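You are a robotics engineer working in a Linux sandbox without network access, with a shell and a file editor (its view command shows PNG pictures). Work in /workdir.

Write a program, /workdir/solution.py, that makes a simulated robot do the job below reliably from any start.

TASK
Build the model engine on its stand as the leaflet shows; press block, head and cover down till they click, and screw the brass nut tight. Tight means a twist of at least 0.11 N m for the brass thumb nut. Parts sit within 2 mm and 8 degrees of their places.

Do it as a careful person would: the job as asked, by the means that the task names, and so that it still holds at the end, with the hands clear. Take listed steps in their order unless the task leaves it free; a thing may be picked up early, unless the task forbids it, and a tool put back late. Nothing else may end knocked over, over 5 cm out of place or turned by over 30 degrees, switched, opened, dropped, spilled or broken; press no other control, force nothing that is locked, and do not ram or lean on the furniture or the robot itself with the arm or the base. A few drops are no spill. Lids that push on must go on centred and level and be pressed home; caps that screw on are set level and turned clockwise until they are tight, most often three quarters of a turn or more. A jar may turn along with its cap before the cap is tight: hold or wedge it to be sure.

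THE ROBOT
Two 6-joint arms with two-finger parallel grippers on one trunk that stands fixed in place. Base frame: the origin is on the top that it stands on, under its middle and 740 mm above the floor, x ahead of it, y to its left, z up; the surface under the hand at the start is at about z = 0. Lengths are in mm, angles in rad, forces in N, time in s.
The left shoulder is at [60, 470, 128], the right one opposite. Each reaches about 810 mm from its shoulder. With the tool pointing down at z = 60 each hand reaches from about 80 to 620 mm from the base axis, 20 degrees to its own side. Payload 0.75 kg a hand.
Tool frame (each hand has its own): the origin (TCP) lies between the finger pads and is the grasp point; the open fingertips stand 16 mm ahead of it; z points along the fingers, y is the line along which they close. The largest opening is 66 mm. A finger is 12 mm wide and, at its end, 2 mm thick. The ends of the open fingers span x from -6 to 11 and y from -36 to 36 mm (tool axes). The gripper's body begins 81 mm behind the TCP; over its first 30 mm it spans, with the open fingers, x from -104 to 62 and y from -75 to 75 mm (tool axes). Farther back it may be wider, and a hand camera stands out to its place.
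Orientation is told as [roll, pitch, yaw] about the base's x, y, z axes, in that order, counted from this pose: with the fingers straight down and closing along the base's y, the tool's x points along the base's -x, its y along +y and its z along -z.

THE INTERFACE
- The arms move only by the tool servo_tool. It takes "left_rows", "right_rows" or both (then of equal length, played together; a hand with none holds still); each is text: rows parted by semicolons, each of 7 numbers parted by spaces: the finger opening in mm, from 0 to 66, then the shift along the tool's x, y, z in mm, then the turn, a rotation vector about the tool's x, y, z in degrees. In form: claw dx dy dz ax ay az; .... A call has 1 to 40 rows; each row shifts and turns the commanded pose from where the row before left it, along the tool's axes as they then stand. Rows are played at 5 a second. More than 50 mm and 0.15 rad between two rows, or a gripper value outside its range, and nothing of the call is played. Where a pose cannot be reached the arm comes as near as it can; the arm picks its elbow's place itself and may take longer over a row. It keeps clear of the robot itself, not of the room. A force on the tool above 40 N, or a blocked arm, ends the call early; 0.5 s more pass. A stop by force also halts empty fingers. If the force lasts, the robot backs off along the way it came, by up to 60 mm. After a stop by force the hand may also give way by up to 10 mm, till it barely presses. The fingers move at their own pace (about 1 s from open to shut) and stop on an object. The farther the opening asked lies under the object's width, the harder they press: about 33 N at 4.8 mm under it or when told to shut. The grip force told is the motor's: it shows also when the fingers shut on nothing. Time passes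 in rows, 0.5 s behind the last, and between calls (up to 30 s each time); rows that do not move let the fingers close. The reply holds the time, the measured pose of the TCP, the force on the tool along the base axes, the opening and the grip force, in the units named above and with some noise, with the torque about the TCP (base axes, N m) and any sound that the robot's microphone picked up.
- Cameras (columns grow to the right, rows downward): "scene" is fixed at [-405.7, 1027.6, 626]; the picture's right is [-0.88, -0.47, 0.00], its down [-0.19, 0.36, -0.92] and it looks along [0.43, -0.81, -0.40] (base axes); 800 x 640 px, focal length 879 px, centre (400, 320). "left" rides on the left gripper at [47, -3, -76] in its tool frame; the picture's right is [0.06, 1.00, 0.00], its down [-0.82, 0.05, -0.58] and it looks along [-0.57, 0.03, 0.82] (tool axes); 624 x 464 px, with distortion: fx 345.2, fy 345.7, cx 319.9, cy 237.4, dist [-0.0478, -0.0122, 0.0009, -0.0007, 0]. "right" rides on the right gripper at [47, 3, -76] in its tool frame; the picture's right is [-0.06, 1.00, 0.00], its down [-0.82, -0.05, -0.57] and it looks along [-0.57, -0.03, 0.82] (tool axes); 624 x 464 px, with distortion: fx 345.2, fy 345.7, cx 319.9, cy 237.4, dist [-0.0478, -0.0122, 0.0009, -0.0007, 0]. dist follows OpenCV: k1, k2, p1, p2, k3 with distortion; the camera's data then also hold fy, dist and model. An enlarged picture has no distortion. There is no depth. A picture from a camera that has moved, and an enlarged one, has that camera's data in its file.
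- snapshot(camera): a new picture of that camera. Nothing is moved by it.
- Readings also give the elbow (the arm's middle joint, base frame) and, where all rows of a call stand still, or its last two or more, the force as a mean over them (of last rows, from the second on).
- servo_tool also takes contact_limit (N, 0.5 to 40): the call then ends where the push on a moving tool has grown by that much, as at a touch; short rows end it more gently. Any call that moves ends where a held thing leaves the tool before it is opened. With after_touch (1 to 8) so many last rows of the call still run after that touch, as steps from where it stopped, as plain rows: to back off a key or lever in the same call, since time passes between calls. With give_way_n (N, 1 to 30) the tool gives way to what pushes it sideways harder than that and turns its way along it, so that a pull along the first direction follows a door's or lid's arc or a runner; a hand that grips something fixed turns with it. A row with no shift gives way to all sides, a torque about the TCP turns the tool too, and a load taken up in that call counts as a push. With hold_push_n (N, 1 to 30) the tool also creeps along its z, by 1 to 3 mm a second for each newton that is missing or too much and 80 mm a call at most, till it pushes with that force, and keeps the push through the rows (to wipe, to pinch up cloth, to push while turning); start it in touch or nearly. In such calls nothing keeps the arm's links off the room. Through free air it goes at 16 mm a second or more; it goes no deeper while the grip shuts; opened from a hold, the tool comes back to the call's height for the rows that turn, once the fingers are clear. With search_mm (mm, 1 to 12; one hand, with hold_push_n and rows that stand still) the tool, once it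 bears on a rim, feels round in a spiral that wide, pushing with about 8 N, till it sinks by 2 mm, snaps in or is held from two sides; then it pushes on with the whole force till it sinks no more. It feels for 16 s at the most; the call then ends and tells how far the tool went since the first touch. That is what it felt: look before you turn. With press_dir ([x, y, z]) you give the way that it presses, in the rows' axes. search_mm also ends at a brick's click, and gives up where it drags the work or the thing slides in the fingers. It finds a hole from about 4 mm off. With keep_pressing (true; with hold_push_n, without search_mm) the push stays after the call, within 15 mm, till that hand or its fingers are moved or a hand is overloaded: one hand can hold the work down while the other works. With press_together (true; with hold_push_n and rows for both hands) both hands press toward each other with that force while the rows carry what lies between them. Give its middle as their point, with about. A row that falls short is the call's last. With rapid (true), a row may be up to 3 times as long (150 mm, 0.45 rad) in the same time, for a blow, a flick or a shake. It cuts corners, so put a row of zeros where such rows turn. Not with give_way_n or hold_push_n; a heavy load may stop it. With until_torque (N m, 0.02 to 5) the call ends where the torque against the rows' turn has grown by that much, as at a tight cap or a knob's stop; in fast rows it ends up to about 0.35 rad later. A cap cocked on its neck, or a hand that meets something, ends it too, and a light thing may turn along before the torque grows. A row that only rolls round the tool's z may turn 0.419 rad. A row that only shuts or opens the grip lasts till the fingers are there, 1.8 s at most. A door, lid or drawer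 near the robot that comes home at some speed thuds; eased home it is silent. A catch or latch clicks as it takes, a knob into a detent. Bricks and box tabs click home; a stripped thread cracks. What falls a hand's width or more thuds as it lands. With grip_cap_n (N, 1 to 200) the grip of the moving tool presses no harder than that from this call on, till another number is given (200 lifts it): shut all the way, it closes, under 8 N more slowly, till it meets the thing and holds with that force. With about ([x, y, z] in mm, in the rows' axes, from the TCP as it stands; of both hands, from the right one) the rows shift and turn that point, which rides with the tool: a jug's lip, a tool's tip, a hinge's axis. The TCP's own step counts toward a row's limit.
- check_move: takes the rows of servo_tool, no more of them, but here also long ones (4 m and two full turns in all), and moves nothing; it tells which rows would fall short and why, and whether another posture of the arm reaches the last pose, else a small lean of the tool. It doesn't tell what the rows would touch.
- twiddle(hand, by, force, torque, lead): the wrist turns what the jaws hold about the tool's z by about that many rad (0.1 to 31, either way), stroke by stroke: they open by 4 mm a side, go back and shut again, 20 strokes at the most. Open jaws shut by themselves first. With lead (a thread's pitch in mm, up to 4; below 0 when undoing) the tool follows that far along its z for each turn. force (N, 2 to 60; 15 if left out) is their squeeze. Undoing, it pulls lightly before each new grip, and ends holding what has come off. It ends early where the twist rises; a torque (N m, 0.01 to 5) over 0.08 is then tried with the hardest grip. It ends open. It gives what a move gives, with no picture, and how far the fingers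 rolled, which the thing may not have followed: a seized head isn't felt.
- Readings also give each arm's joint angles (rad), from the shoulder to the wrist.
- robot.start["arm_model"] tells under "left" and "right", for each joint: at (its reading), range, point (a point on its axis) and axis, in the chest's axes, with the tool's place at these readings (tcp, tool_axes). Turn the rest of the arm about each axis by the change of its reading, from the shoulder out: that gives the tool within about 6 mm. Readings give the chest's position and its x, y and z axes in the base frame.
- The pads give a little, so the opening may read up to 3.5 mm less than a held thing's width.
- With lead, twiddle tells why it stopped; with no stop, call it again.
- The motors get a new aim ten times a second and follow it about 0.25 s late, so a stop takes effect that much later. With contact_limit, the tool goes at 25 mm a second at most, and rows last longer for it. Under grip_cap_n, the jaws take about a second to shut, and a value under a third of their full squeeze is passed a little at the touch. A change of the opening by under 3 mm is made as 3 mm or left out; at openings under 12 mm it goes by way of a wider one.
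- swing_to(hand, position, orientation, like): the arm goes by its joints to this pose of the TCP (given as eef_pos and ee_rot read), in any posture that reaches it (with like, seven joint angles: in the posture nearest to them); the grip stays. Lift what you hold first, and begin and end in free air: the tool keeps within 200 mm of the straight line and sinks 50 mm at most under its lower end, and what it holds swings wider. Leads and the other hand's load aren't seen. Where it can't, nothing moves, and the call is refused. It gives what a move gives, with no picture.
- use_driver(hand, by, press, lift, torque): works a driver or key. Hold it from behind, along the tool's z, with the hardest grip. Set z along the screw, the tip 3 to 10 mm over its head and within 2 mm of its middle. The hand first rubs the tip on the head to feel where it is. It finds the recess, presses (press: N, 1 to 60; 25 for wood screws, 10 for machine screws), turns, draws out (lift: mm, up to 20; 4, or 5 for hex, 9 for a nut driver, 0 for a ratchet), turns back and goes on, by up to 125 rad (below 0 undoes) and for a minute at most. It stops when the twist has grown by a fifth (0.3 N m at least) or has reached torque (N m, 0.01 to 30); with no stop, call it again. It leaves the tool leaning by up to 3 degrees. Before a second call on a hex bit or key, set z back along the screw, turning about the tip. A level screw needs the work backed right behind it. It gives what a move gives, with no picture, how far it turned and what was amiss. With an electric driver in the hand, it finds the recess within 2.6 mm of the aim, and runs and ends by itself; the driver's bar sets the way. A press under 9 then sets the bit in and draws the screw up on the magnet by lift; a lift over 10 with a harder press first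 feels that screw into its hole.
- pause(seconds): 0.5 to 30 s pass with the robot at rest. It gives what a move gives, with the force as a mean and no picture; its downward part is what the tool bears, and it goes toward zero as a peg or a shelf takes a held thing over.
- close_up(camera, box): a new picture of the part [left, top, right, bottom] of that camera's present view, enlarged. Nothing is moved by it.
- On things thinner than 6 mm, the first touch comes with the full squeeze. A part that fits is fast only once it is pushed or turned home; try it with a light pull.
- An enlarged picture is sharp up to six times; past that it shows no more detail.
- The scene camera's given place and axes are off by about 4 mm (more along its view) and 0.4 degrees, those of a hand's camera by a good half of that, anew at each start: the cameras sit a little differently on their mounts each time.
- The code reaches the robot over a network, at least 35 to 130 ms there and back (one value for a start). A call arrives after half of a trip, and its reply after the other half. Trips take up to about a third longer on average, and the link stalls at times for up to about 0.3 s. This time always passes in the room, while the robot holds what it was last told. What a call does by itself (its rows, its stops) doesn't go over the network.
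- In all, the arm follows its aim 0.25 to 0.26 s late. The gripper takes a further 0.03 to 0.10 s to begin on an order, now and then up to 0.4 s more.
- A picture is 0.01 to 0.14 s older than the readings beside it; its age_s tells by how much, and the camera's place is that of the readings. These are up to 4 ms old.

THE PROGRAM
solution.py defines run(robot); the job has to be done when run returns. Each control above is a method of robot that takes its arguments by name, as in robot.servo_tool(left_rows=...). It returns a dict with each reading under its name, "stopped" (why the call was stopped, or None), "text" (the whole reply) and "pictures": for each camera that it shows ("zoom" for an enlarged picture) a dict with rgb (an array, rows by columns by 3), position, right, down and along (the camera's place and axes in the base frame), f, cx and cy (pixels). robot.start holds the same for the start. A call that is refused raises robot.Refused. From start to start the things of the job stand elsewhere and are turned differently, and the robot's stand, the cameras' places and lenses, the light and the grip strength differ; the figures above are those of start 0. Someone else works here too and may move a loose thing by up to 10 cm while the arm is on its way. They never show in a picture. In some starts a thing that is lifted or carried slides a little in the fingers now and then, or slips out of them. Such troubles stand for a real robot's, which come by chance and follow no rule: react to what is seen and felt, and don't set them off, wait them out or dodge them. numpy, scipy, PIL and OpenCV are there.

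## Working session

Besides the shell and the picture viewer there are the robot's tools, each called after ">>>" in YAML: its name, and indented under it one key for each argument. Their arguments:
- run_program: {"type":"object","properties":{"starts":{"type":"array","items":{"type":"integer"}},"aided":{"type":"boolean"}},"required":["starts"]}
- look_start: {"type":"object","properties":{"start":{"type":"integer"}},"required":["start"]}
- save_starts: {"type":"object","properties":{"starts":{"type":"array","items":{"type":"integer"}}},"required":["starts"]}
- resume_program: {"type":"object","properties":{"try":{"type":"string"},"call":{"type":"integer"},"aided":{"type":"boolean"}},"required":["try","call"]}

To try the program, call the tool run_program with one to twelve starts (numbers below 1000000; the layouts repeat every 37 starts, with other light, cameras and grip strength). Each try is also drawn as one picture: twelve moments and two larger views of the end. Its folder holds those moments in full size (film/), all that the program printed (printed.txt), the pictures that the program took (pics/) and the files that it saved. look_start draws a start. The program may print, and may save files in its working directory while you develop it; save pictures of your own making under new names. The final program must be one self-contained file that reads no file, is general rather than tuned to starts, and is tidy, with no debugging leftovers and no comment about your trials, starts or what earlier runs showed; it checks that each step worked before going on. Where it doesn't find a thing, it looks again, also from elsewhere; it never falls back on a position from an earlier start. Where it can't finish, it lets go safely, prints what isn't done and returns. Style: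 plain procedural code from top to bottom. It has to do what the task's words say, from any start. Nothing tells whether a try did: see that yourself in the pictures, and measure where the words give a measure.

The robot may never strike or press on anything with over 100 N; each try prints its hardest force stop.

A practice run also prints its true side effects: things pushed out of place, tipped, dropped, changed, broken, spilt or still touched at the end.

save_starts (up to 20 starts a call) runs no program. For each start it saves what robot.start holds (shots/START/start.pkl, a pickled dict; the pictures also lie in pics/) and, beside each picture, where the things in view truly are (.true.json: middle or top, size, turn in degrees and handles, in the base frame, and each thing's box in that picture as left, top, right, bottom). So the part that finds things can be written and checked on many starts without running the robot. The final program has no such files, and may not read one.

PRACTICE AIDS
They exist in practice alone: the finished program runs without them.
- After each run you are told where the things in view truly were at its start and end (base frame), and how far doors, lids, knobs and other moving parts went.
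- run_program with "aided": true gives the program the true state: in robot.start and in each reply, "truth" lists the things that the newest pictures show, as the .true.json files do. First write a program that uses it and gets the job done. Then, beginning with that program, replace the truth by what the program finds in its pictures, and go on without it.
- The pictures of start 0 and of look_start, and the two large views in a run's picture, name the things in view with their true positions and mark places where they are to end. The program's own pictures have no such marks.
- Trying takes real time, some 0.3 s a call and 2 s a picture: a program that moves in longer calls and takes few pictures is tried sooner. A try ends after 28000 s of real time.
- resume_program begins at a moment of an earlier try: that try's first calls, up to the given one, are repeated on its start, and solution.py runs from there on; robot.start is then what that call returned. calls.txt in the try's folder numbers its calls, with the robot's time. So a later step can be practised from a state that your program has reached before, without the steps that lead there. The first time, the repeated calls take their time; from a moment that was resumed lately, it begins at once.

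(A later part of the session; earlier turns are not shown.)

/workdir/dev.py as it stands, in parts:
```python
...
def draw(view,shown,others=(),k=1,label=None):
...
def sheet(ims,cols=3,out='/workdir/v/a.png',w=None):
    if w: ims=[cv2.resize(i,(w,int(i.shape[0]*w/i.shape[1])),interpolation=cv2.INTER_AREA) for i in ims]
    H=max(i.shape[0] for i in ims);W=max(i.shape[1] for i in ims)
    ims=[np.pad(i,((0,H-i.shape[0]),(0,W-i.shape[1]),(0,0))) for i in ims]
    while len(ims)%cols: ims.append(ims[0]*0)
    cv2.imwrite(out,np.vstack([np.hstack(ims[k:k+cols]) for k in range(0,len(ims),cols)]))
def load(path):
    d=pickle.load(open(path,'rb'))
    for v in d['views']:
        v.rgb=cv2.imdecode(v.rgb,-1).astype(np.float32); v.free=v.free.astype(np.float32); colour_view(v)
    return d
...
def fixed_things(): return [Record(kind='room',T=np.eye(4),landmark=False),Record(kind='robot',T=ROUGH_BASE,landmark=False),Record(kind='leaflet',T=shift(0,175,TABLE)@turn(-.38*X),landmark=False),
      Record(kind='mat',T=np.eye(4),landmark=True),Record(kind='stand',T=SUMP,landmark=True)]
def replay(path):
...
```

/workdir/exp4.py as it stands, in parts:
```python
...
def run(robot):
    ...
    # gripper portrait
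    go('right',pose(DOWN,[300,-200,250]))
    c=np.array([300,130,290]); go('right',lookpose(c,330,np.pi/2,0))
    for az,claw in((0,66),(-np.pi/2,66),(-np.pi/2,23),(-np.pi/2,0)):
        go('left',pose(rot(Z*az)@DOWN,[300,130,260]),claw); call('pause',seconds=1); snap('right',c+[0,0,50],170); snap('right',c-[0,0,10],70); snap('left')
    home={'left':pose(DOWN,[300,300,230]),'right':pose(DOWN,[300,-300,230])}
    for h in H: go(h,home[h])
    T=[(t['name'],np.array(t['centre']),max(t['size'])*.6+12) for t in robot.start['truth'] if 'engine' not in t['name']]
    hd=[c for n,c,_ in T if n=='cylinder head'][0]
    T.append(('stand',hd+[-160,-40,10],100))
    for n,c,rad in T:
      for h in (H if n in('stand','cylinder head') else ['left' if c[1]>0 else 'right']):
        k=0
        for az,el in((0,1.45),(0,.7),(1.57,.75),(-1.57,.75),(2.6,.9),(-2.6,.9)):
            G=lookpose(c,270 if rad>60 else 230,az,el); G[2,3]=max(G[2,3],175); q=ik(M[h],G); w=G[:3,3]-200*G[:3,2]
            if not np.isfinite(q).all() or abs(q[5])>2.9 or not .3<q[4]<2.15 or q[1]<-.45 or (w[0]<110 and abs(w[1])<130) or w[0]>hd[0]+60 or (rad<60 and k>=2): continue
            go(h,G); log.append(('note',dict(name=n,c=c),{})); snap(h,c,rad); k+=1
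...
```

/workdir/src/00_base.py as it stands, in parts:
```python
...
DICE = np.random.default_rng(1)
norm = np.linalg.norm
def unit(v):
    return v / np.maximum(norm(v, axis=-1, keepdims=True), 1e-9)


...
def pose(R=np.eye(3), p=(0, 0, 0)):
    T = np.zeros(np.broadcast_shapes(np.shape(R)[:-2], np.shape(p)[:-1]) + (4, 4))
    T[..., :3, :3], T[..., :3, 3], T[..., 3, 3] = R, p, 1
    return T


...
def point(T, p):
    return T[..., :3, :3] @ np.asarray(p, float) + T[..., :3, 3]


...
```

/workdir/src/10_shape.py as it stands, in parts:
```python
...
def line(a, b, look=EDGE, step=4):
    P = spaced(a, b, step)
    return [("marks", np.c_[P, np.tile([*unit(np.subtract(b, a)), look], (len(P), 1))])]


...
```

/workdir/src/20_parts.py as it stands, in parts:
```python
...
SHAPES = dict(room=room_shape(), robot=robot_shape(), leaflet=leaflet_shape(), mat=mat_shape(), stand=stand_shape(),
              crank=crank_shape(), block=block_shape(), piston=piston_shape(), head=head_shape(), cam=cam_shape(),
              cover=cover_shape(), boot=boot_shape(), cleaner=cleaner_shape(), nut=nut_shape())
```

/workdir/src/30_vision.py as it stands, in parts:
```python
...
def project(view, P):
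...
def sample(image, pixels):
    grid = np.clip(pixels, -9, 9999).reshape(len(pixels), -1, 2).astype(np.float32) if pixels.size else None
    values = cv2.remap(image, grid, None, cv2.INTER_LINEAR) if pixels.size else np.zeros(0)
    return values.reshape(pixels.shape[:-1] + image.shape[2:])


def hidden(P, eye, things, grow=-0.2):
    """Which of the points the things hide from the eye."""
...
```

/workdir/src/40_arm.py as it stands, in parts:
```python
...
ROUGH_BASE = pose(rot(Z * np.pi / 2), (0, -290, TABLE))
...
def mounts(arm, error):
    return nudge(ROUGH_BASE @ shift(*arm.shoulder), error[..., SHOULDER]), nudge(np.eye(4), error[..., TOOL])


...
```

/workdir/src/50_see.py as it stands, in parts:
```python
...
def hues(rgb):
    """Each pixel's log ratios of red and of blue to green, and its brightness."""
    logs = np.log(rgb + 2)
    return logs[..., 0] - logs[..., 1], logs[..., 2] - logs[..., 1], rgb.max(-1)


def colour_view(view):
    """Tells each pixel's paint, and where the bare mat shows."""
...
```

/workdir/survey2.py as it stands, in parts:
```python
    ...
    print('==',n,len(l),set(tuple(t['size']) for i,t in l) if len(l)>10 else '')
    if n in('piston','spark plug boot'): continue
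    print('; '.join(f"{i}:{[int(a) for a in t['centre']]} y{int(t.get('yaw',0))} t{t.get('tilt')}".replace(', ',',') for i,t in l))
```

```bash
cd /workdir && mkdir -p cache && cat > mkcache.py <<'E'
exec(open('dev.py').read())
QUIET[0]=True
NAME={'crankshaft':'crank','piston':'piston','camshaft':'cam','spark plug boot':'boot','air cleaner':'cleaner','cylinder block':'block','cylinder head':'head','cam cover':'cover','brass thumb nut':'nut','engine leaflet':'leaflet'}
for p in sys.argv[1:]:
    A,things,V,tr=replay(p); i=int(p.split('start')[1])%37
    base=np.mean([mounts(a,a.error)[0][:3,3] for a in A],0)-[0,60,128]
    bx=round((-base[1]-20)/50)*50+20;by=round((base[0]-5)/50)*50+5
    B=pose(ROUGH_BASE[:3,:3],(by,-bx,-10))
    T=[Record(kind=NAME[t['name']],c=point(B,t['centre']),yaw=t['yaw']+90,tilt=t['tilt']) for t in tr if t['name'] in NAME]
    for v in V: v.rgb=v.rgb.astype(np.float16); v.free=v.free>0; del v.mat,v.paints
    pickle.dump((V,T,pose(ROUGH_BASE[:3,:3],base)),open(f'cache/{i}.pkl','wb')); print(i,len(V),len(T),base-B[:3,3],end=' | ')
E
cat >> dev.py <<'E'
def cached(i):
    V,T,B=pickle.load(open(f'/workdir/cache/{i}.pkl','rb'))
    for v in V: v.rgb=v.rgb.astype(np.float32); v.free=v.free.astype(np.float32); colour_view(v)
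    things=fixed_things(); things[1].T=B
    return V,T,things
def layouts(): return sorted(int(os.path.basename(f)[:-4]) for f in glob.glob('/workdir/cache/[0-9]*.pkl'))
def crop(v,c,rad,shown=(),size=120,label=None):
    k=size/2/(rad*v.focal[0]/norm(c-v.T[:3,3]));p=project(v,c);M=np.array([[k,0,size/2-k*p[0]],[0,k,size/2-k*p[1]]])
    w=lambda a:cv2.warpAffine(a,M,(size,size),flags=cv2.INTER_LINEAR)
    return draw(Record(T=v.T,rgb=w(v.rgb),free=w(v.free),mat=w(v.mat),lens=v.lens,focal=v.focal*k,centre=v.centre*k+M[:,2]),shown,label=label)
def seeing(V,c,things=()): return sorted([v for v in V if sample(v.free,project(v,c[None]+np.r_[np.eye(3),-np.eye(3)]*10)).min()>.9 and not hidden(c[None],v.T[:3,3],things)[0]],key=lambda v:norm(v.T[:3,3]-c))
E
python mkcache.py runs/011_* runs/012_*; cat > t1.py <<'E'
exec(open('dev.py').read())
ims={k:[] for k in('piston','nut','cleaner','boot')}
for i in layouts():
    V,T,th=cached(i)
    for t in T:
        if t.kind in ims:
            s=seeing(V,t.c,th[:3]); ims[t.kind]+=[crop(v,t.c,32,size=78) for v in (s[1:2] if t.kind=='boot' else s[:4:2] if t.kind!='nut' else s[:4])]
sheet(sum(ims.values(),[]),24)
E
python t1.py
```

```text
0 13 17 [ 1.97 -0.48 -1.29] | 1 9 16 [ 2.7   1.21 -0.76] | 2 12 16 [-1.97  4.66 -0.21] | 3 10 16 [0.71 0.48 1.31] | 4 9 17 [-1.1   0.29  0.95] | 5 14 17 [-1.12  4.89  0.91] | 10 14 17 [-0.66  7.4  -0.33] | 11 14 16 [-0.93  2.95 -0.25] | 12 14 16 [-0.06  0.77 -0.36] | 14 14 16 [-0.34 -3.21  0.43] | 17 14 16 [1.51 8.65 0.64] | 28 14 16 [-1.11 -0.85 -0.35] | 30 14 17 [-1.64 -5.37  0.32] | 34 14 16 [-1.19 -0.53 -1.13] | 6 14 16 [-1.69  0.9  -0.27] | 7 14 16 [0.24 2.77 0.27] | 8 11 16 [ 1.74 -0.41  0.16] | 9 14 17 [ 0.18 -3.97 -0.28] | 
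```

View /workdir/v/a.png

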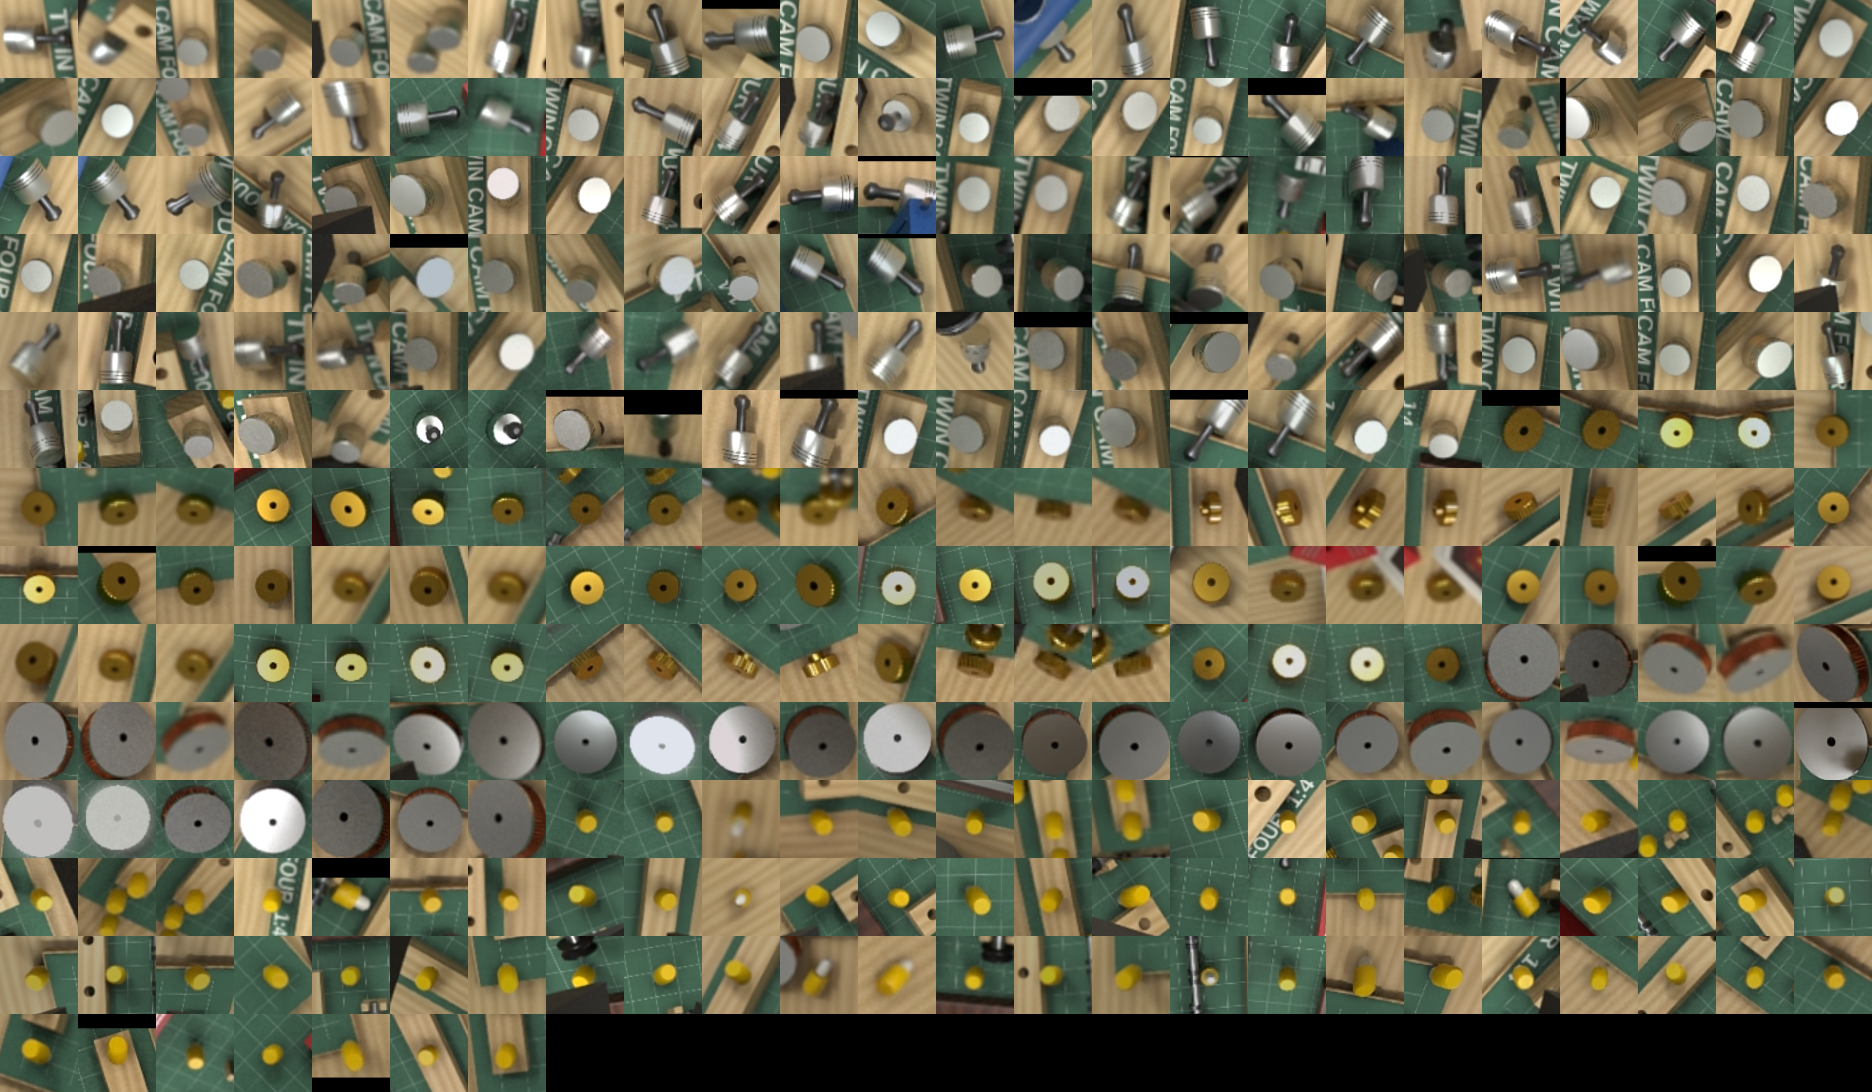

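```bash
cd /workdir && cat > t1.py <<'E'
exec(open('dev.py').read())
px={k:[] for k in('ground','piston','cleaner','nut','boot','crank','block','cover','head','cam')}
for i in layouts():
    V,T,th=cached(i)
    for v in V:
        v.b=cv2.GaussianBlur(v.rgb,(0,0),.7)
        P=DICE.uniform((-400,-200,-5),(400,170,-5),(3000,3));P=P[~hidden(P,v.T[:3,3],th[1:3]+th[4:],5)];p=project(v,P);ok=sample(v.free,p)>.99
        for t in T:
            if t.kind!='leaflet': ok&=norm(np.cross(unit(P-v.T[:3,3]),t.c-P),axis=1)>SHAPES[t.kind].radius
        px['ground'].append(sample(v.b,p[ok]))
    for t in T:
        if t.kind in px:
            for v in seeing(V,t.c,th[:3]+th[4:])[:7]:
                r=dict(piston=5,cleaner=12,nut=6,boot=3,crank=7,block=20,cover=13,head=12,cam=2)[t.kind]
                c=t.c+Z*dict(piston=18*(t.tilt<10),boot=5,head=-5).get(t.kind,0)-Y*22*(t.kind=='head')
                p=project(v,c+DICE.uniform(-r,r,(200,3)));px[t.kind].append(sample(v.b,p[sample(v.free,p)>.99]))
ims=[]
for k,a in px.items():
    a=np.vstack(a);r,b,l=hues(a);print(k,*[np.percentile(x,[2,10,50,90,98]) for x in(r,b,l)])
    im=np.zeros((400,360,3),np.uint8)+40
    for g in np.arange(-2.5,2,.5): cv2.line(im,(int(130+g*110),0),(int(130+g*110),400),(90+80*(g==0),)*3);cv2.line(im,(0,int(110-g*110)),(400,int(110-g*110)),(90+80*(g==0),)*3)
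    s=DICE.permutation(len(a))[:40000];im[np.clip(110-b[s]*110,0,399).astype(int),np.clip(130+r[s]*110,0,359).astype(int)]=np.clip(a[s,::-1]*1.3,0,255)
    cv2.putText(im,k,(3,14),0,.5,(255,255,255),1);ims.append(im)
sheet(ims,5)
E
sed -i 's/(90+80\*(g==0),)/(int(90+80*(g==0)),)/g' t1.py; python t1.py
```

```text
ground [-0.4  -0.38  0.13  0.16  0.18] [-0.36 -0.34 -0.29 -0.2  -0.17] [ 73.87  93.22 163.01 201.54 216.15]
piston [-0.21 -0.03  0.    0.1   0.15] [-0.34 -0.25 -0.07 -0.01  0.04] [ 40.87  61.21 126.76 220.72 263.44]
cleaner [-0.03 -0.01  0.02  0.33  0.7 ] [-0.58 -0.31 -0.07 -0.02  0.03] [ 55.64  78.59 111.98 164.76 233.88]
nut [-0.05  0.05  0.25  0.32  0.41] [-1.77 -1.39 -1.09 -0.57 -0.06] [ 43.38  72.45 109.32 194.83 229.19]
boot [0.04 0.12 0.2  0.23 0.26] [-3.5  -3.01 -2.15 -0.89 -0.17] [110.02 144.52 184.35 217.13 240.14]
crank [-0.38 -0.23 -0.04 -0.01  0.02] [-0.21 -0.13 -0.01  0.03  0.05] [  9.18  16.38  47.59 110.18 149.54]
block [-0.87 -0.67 -0.47 -0.23 -0.1 ] [0.1  0.28 0.46 0.54 0.58] [ 19.3   48.44 134.02 156.02 169.3 ]
cover [0.3  0.52 1.06 1.55 2.06] [-0.05 -0.03  0.04  0.15  0.21] [ 58.81 132.18 166.71 183.65 198.01]
head [-0.04 -0.02 -0.01  0.03  0.1 ] [-0.34 -0.12 -0.05 -0.01  0.03] [111.9  134.57 183.38 243.11 271.08]
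cam [-0.12 -0.08 -0.03  0.01  0.05] [-0.16 -0.11 -0.05  0.01  0.03] [ 45.26  58.16  80.32 121.27 148.62]
```

View /workdir/v/a.png

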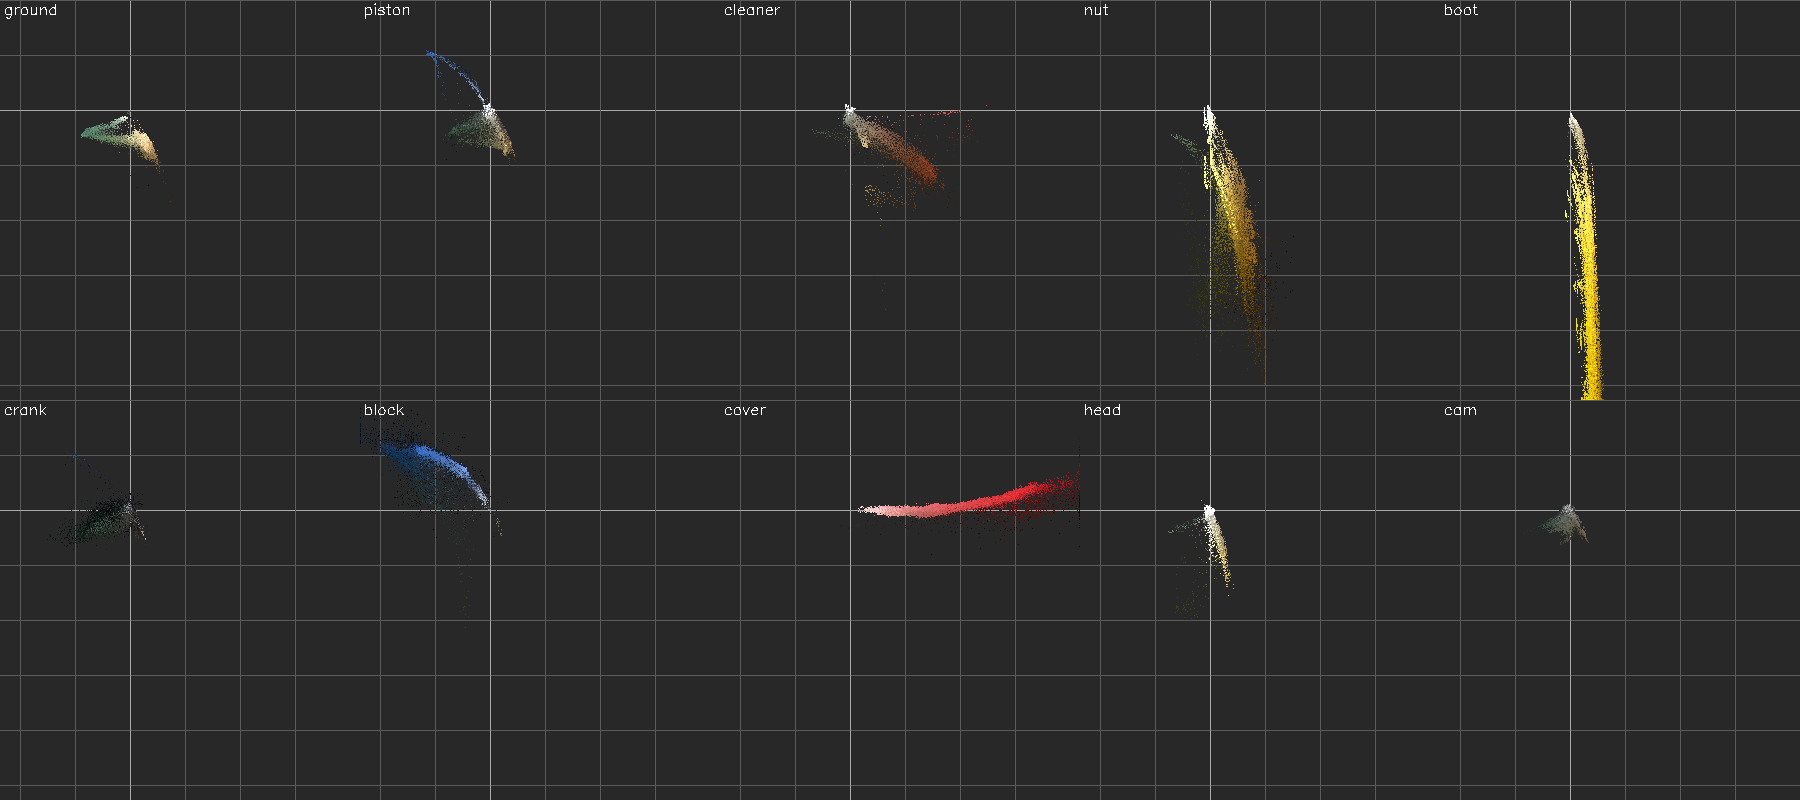

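```bash
cd /workdir && ls . src cache && cat src/00_base.py src/10_shape.py src/20_parts.py
```

```text
.:
an1.py
an2.py
an3.py
an4.py
an5.py
an6.py
build.sh
cache
dev.py
dims.py
exp1.py
exp2.py
exp3.py
exp4.py
fingers.py
loc007.pkl
mkcache.py
models.tpl
mont.py
old
orth.py
pics
plot.py
runs
shots
solution.py
src
start0
survey.py
survey2.py
sv.py
t1.py
t2.py
tri.py
v
views009.pkl
x_log.py
x_survey.py

cache:
0.pkl
1.pkl
10.pkl
11.pkl
12.pkl
14.pkl
17.pkl
2.pkl
28.pkl
3.pkl
30.pkl
34.pkl
4.pkl
5.pkl
6.pkl
7.pkl
8.pkl
9.pkl

src:
00_base.py
10_shape.py
20_parts.py
30_vision.py
40_arm.py
50_see.py
"""Builds the model engine on its stand, in the leaflet's order.

The hand cameras do all the measuring. The mat's grid and the stand tell where a hand truly is; simple models of the
parts, fitted to colours and edges, tell where the parts lie, how they sit in the fingers and whether they are home.
Lengths are in mm and angles in rad. A pose is a 4 x 4 matrix, a small motion six numbers (shift, then turn).
"""
import itertools
from types import SimpleNamespace as Record

import cv2
import numpy as np
from scipy.ndimage import gaussian_filter1d
from scipy.optimize import least_squares
from scipy.spatial.transform import Rotation

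# ---------------------------------------------------------------------------------------------------------------------
# Poses
# ---------------------------------------------------------------------------------------------------------------------

X, Y, Z = np.eye(3)
DOWN = np.diag([-1.0, 1.0, -1.0])
DICE = np.random.default_rng(1)
norm = np.linalg.norm


def unit(v):
    return v / np.maximum(norm(v, axis=-1, keepdims=True), 1e-9)


def rot(v):
    return Rotation.from_rotvec(np.nan_to_num(v).reshape(-1, 3)).as_matrix().reshape(np.shape(v) + (3,))


def rotvec(R):
    return Rotation.from_matrix(R.reshape(-1, 3, 3)).as_rotvec().reshape(R.shape[:-1])


def pose(R=np.eye(3), p=(0, 0, 0)):
    T = np.zeros(np.broadcast_shapes(np.shape(R)[:-2], np.shape(p)[:-1]) + (4, 4))
    T[..., :3, :3], T[..., :3, 3], T[..., 3, 3] = R, p, 1
    return T


def shift(x, y, z):
    return pose(p=(x, y, z))


def turn(v):
    return pose(rot(v))


def inv(T):
    return np.linalg.inv(T)


def apply(T, points):
    return np.asarray(points, float) @ np.swapaxes(T[..., :3, :3], -1, -2) + T[..., None, :3, 3]


def point(T, p):
    return T[..., :3, :3] @ np.asarray(p, float) + T[..., :3, 3]


def nudge(T, motion):
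    """The pose shifted, and turned about its own origin, along the outer axes."""
    return pose(rot(motion[..., 3:]) @ T[..., :3, :3], T[..., :3, 3] + motion[..., :3])


def offset(A, B):
    """The motion that nudges A into B."""
    return np.concatenate([(B - A)[..., :3, 3], rotvec(B[..., :3, :3] @ np.swapaxes(A[..., :3, :3], -1, -2))], -1)


def angle(a, b):
    return np.arccos(np.clip(np.sum(a * b, -1), -1, 1))


def swing(a, b):
    """The least turn that takes direction a to direction b."""
    return rot(unit(np.cross(a, b + [1e-7, 2e-7, 3e-7])) * angle(a, b)[..., None])


def spread(shifts, turns, R=np.eye(3)):
    """The covariance of a motion, from its standard deviations along the axes R."""
    A = np.kron(np.eye(2), R) * np.r_[shifts * np.ones(3), turns * np.ones(3)]
    return A @ A.T


def climb(score, T, doubt, rounds, count):
    """Seeks the best pose by drawing ever closer round the best guesses. score rates many poses at once."""
    for _ in range(rounds):
        motions = DICE.normal(size=(count, 6)) @ np.linalg.cholesky(doubt).T
        best = motions[np.argsort(-score(nudge(T, motions)))[:count // 6]]
        T, doubt = nudge(T, best.mean(0)), 0.3 * doubt + 0.7 * best.T @ best / len(best)
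    return T


# ---------------------------------------------------------------------------------------------------------------------
# Shapes: solids (for hiding and for clearance), marks (edges and lines to look for) and skin (painted surface points)
# ---------------------------------------------------------------------------------------------------------------------

EDGE, DARK_LINE, LIGHT_LINE = range(3)
GREEN, WOOD, BLUE, RED, YELLOW, ORANGE, GREY, DARK, STEEL, BRASS, PLAIN = range(11)


def spaced(a, b, step):
    count = max(1, int(norm(np.subtract(b, a)) / step + 0.51))
    return np.linspace(a, b, 2 * count + 1)[1::2]


def line(a, b, look=EDGE, step=4):
    P = spaced(a, b, step)
    return [("marks", np.c_[P, np.tile([*unit(np.subtract(b, a)), look], (len(P), 1))])]


def ring(radius, at, look=EDGE):
    a = spaced(0, 2 * np.pi, min(0.6, 2.5 / radius))
    out = np.c_[np.cos(a), np.sin(a), 0 * a]
    return [("marks", np.c_[apply(at, out * radius), np.cross(Z, out) @ at[:3, :3].T, 0 * a + look])]


def frame(low, high, step=4):
    corners = np.array(list(itertools.product(*zip(low, high))), float)
    pairs = [(a, b) for a, b in itertools.combinations(np.unique(corners, axis=0), 2) if np.sum(a != b) == 1]
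    return sum((line(a, b, step=step) for a, b in pairs), [])


def slab(low, high, paint=PLAIN):
    low, high = np.minimum(low, high), np.maximum(low, high)
    size = high - low
    pieces = [("solids", [[*shift(*-(low + high) / 2).ravel(), *size / 2, 0, 0]])]
    for axis, side in itertools.product(range(3), (-1, 1)):
        ticks = [spaced(a, b, max(6, (b - a) / 25)) for a, b in zip(low, high)]
        ticks[axis] = [high[axis] if side > 0 else low[axis]]
        P = np.array(list(itertools.product(*ticks)))
        facet = [*np.eye(3)[axis] * side, size.prod() / size[axis] / len(P), paint]
        pieces.append(("skin", np.c_[P, np.tile(facet, (len(P), 1))]))
    return pieces


def box(low, high, paint=PLAIN):
    return slab(low, high, paint) + frame(low, high)


def lathe(profile, side=PLAIN, face=None, at=np.eye(4), rims=None):
    """A round solid from its profile of (radius, height) pairs; rims lists the pairs that show as an edge."""
    pieces = []
    closed = [(0, profile[0][1]), *profile, (0, profile[-1][1])]
    for (r0, z0), (r1, z1) in zip(closed, closed[1:]):
        if z1 > z0:
            wide = max(r0, r1)
            place = inv(at @ shift(0, 0, (z0 + z1) / 2))
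            pieces.append(("solids", [[*place.ravel(), wide, wide, (z1 - z0) / 2, r0, r1]]))
        slope = unit(np.array([z1 - z0, r0 - r1]))
        levels = spaced((r0, z0), (r1, z1), 3.5)
        for r, z in levels:
            a = spaced(0, 2 * np.pi, min(1, 3.5 / r))
            out = np.c_[np.cos(a), np.sin(a), 0 * a]
            area = 2 * np.pi * r * np.hypot(r1 - r0, z1 - z0) / len(levels) / len(a)
            paint = side if z1 > z0 or face is None else face
            normals = (out * slope[0] + Z * slope[1]) @ at[:3, :3].T
            pieces.append(("skin", np.c_[apply(at, out * r + Z * z), normals, 0 * a + area, 0 * a + paint]))
    for index in range(len(profile)) if rims is None else rims:
        pieces += ring(profile[index][0], at @ shift(0, 0, profile[index][1]))
    return pieces


def rod(radius, z0, z1, side=PLAIN, face=None, at=np.eye(4), rims=None):
    return lathe([(radius, z0), (radius, z1)], side, face, at, rims)


def pierce(solids, start, end, grow):
    """Whether each line from start to end passes through one of the solids."""
    into = solids[:, :16].reshape(-1, 4, 4)
    half = np.maximum(solids[:, None, 16:19] + grow, 1e-3)
    r0, r1 = solids[:, 19:20], solids[:, 20:21]
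    p = apply(into, start)
    d = apply(into, end) - p + 1e-9
    middle, reach = -p / d, half / abs(d)
    near, far = np.maximum((middle - reach).max(-1), 0), np.minimum((middle + reach).min(-1), 1)
    closest = -np.sum(p[..., :2] * d[..., :2], -1) / np.sum(d[..., :2] ** 2, -1)
    met = r0 + r1 == 0
    for t in near, np.clip(closest, near, far), far:
        q = p + t[..., None] * d
        met = met | (np.hypot(q[..., 0], q[..., 1]) < (r0 + r1) / 2 + (r1 - r0) / 2 * q[..., 2] / half[..., 2] + grow)
    return (met & (near < far)).any(0)


def distance(solids, points):
    """How far each point is outside the solids."""
    p = apply(solids[:, :16].reshape(-1, 4, 4), points)
    beyond = abs(p) - solids[:, None, 16:19]
    turned = solids[:, 19] > 0
    beyond[turned, :, 0] = np.hypot(p[turned, :, 0], p[turned, :, 1]) - solids[turned, 16:17]
    beyond[turned, :, 1] = -np.inf
    return (norm(np.maximum(beyond, 0), axis=-1) + np.minimum(beyond.max(-1), 0)).min(0)


def shape(*groups):
    solids, marks, skin = (np.vstack([rows for name, rows in sum(groups, []) if name == key] + [np.zeros((0, width))])
                           for key, width in (("solids", 21), ("marks", 7), ("skin", 8)))
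    skin = DICE.permutation(skin[distance(solids, skin[:, :3] + 2.1 * skin[:, 3:6]) > 0])
    middle = (skin[:, :3].min(0) + skin[:, :3].max(0)) / 2
    return Record(solids=solids, marks=marks, skin=skin, middle=middle, half=np.ptp(skin[:, :3], axis=0) / 2,
                  radius=norm(skin[:, :3] - middle, axis=1).max() + 3)


def contours(solids, eye):
    """Marks along the lines where round solids curve out of the eye's sight."""
    rows = [np.zeros((0, 7))]
    for solid in solids[(solids[:, 19] > 0) & (solids[:, 18] > 0.9)]:
        into, half, r0, r1 = solid[:16].reshape(4, 4), *solid[18:]
        e = point(into, eye)
        cosine = ((r0 + r1) / 2 + (r1 - r0) / 2 * e[2] / half) / max(np.hypot(e[0], e[1]), 1e-6)
        if abs(cosine) < 0.95:
            for a in np.arctan2(e[1], e[0]) + np.arccos(cosine) * np.array([-1, 1]):
                out = np.array([np.cos(a), np.sin(a), 0])
                ends = (np.array([out * r0 - Z * half, out * r1 + Z * half]) - into[:3, 3]) @ into[:3, :3]
                rows.append(line(*ends, step=2.5)[0][1])
    return np.vstack(rows)


# ---------------------------------------------------------------------------------------------------------------------
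# The kit. The world's frame is the mat's: origin in the middle of its top, x to the robot's right, y away from it.
# Round parts have their axis along their own z.
# ---------------------------------------------------------------------------------------------------------------------

MAT = np.array([318.0, 148.0])
TABLE = -10.0
BORES = (-42, -14, 14, 42)
SIDES = (-1, 1)
CORNERS = list(itertools.product(SIDES, SIDES))
RACKS = dict(piston=[(x, -108, 27) for x in (-285, -237, -189, -141)], boot=[(x, -118, 13) for x in (135, 177, 219, 261)])
SUMP = shift(0, -72, 58)


def dowels(z):
    return sum((lathe([(2.5, z), (2.5, z + 5), (0.7, z + 9)], STEEL, at=shift(s * 61, -19, 0)) for s in SIDES), [])


def mat_shape():
    pitch = MAT / (16, 7.5)
    grid = [line((x, -118, 0), (x, 138, 0), LIGHT_LINE, 9.9) for x in np.arange(-15, 16) * pitch[0]]
    grid += [line((-298 if y > -118 else -100, y, 0), (298, y, 0), LIGHT_LINE, 9.9) for y in np.arange(-6.5, 7) * pitch[1]]
    racks = [box((-303, -122, 0), (-123, -94, 27), WOOD), box((119.5, -131, 0), (277, -105, 13), WOOD)]
    racks += [ring(radius, shift(*p)) for kind, radius in (("piston", 6.4), ("boot", 4.5)) for p in RACKS[kind]]
    cradles = [(x, -35, 5.5, 13, 19, 29) for x in (-279, -157)]
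    cradles += [(x, y, 3.5, 10, 11, 19) for x in (150, 260) for y in (-62, -12)]
    for x, y, gap, wide, bed, top in cradles:
        racks += [slab((x - 4, y - gap, 0), (x + 4, y + gap, bed), WOOD)]
        racks += [slab((x - 4, y + s * gap, 0), (x + 4, y + s * wide, top), WOOD) for s in SIDES]
    return shape(frame((*-MAT, 0), (*MAT, 0), 5), *grid, *racks)


def stand_shape():
    ends = [box((s * 56, t * 6.7, -18), (s * 66, t * 27, 0)) for s, t in CORNERS]
    walls = [box((-56, s * 21, -18), (56, s * 27, 0)) for s in SIDES]
    return shape(slab((-95, -48, -58), (95, 78, -41.3)), frame((-95, -48, -41.3), (95, 78, -41.3)),
                 slab((-66, -28, -41), (66, 28, -18)), rod(3.5, -41, 74, at=shift(0, 58, 0)), *ends, *walls, dowels(0))


def crank_shape():
    webs = [rod(13.6, x + s * 7.5 - 2.25, x + s * 7.5 + 2.25, DARK) for x in BORES for s in SIDES]
    return shape(rod(22.7, -76, -68, DARK), lathe([(12.9, 67.3), (10.9, 72), (12.9, 76)], DARK, rims=(0, 2)),
                 rod(5, -68, -52, STEEL, rims=()), rod(5, 52, 67.3, STEEL, rims=()), *webs)


def cam_shape():
    lobes = [rod(4.7, x + s * 3.5 - 2, x + s * 3.5 + 2, DARK) for x in BORES for s in SIDES]
    collars = [rod(6.2, s * 49.5 - 1.5, s * 49.5 + 1.5, STEEL) for s in SIDES]
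    return shape(rod(3, -59.4, 68, STEEL), rod(11.2, 68, 76, BRASS), *lobes, *collars)


def block_shape():
    bores = [ring(12.4, shift(x, 0, 66)) for x in BORES]
    plugs = [rod(5.7, 27, 27.8, BRASS, at=shift(x, 0, 42) @ turn(X * np.pi / 2), rims=(1,)) for x in BORES]
    return shape(box((-66, -27, 0), (66, 27, 66), BLUE), frame((-56, -21, 0), (56, 21, 0)), *bores, *plugs, dowels(66))


def head_shape():
    tappets = [rod(3.1, 24, 26, BRASS, at=shift(x + s * 5, t * 14, 0), rims=(1,)) for x in BORES for s, t in CORNERS]
    forks = [slab((s * 52, t * 14 + u * 3.4, 24), (s * 58, t * 14 + u * 9, 39), STEEL) for s, t in CORNERS for u in SIDES]
    stud = shift(0, 58, 0)
    return shape(box((-66, -27, 0), (66, 27, 24), STEEL), slab((-21, 27, 6), (21, 44, 20), STEEL),
                 slab((-13, 45, 8), (13, 71, 28), BRASS), rod(14, 28, 30, STEEL, GREY, stud, rims=(1,)),
                 rod(2.4, 30, 57, STEEL, at=stud, rims=()), *tappets, *forks)


def cover_shape():
    holes = [ring(4.3, shift(x, 0, 28)) for x in BORES]
    stripes = [line((-60, s * y + t * 0.6, 28.6), (60, s * y + t * 0.6, 28.6), step=12)
               for s, t in CORNERS for y in (13, 17, 21)]
    notches = [frame((66, s * 9.5, 0), (66, s * 18.5, 18), 2) for s in SIDES]
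    return shape(box((-66, -27, 0), (66, 27, 28), RED), *holes, *stripes, *notches)


def piston_shape():
    return shape(lathe([(10, 1), (11.6, 3), (11.6, 22.2), (10.9, 23)], STEEL, rims=(0, 3)),
                 lathe([(2, -23), (5.4, -20), (5.4, -17.5), (3.3, -14.5), (3.3, 1)], DARK, rims=(0, 1)),
                 *[ring(11.6, shift(0, 0, z), DARK_LINE) for z in (15, 17.5, 20)])


def boot_shape():
    return shape(lathe([(7, -2.4), (7, 10.9), (5.5, 13)], YELLOW),
                 lathe([(2.2, -12.8), (4, -10.3), (4, -2.4)], GREY, rims=(0, 2)))


def cleaner_shape():
    return shape(rod(25, -7, -5, STEEL, GREY), rod(24, -5, 5, ORANGE, rims=()), rod(25, 5, 7, STEEL, GREY),
                 *[ring(3, shift(0, 0, s * 7)) for s in SIDES])


def nut_shape():
    return shape(lathe([(12.4, -2.5), (13, -1.8), (13, 5.7), (12.4, 6.5)], BRASS, rims=(1, 3)),
                 rod(6, -6.5, -2.5, BRASS, rims=(0,)), *[ring(2.8, shift(0, 0, s * 6.5)) for s in SIDES])


def room_shape():
    """The table, the board under the mat, and the space behind the leaflet that the arms stay out of."""
    return shape(slab((-900, -600, -60), (900, 600, TABLE)), slab((*-MAT - 2, TABLE), (*MAT + 2, 0)),
                 slab((-900, 380, TABLE), (900, 600, 900)), slab((-900, 170, 520), (900, 600, 900)))


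def robot_shape():
    """The arms' feet and the camera mast, in the robot's base frame."""
    feet = [lathe([(112, 0), (112, 22), (66, 22), (66, 85), (50, 85), (50, 160)], DARK, at=shift(60, s * 470, 0), rims=())
            for s in SIDES]
    mast = rod(25, 0, 750, at=shift(15, 0, 0) @ turn(-0.17 * Y), rims=())
    return shape(*feet, mast, rod(50, 0, 90, at=shift(15, 0, 0), rims=()))


def leaflet_shape():
    return shape(slab((-210, 0, 0), (210, 40, 285)), frame((-210, 0, 0), (210, 0, 285)))


SHAPES = dict(room=room_shape(), robot=robot_shape(), leaflet=leaflet_shape(), mat=mat_shape(), stand=stand_shape(),
              crank=crank_shape(), block=block_shape(), piston=piston_shape(), head=head_shape(), cam=cam_shape(),
              cover=cover_shape(), boot=boot_shape(), cleaner=cleaner_shape(), nut=nut_shape())
```

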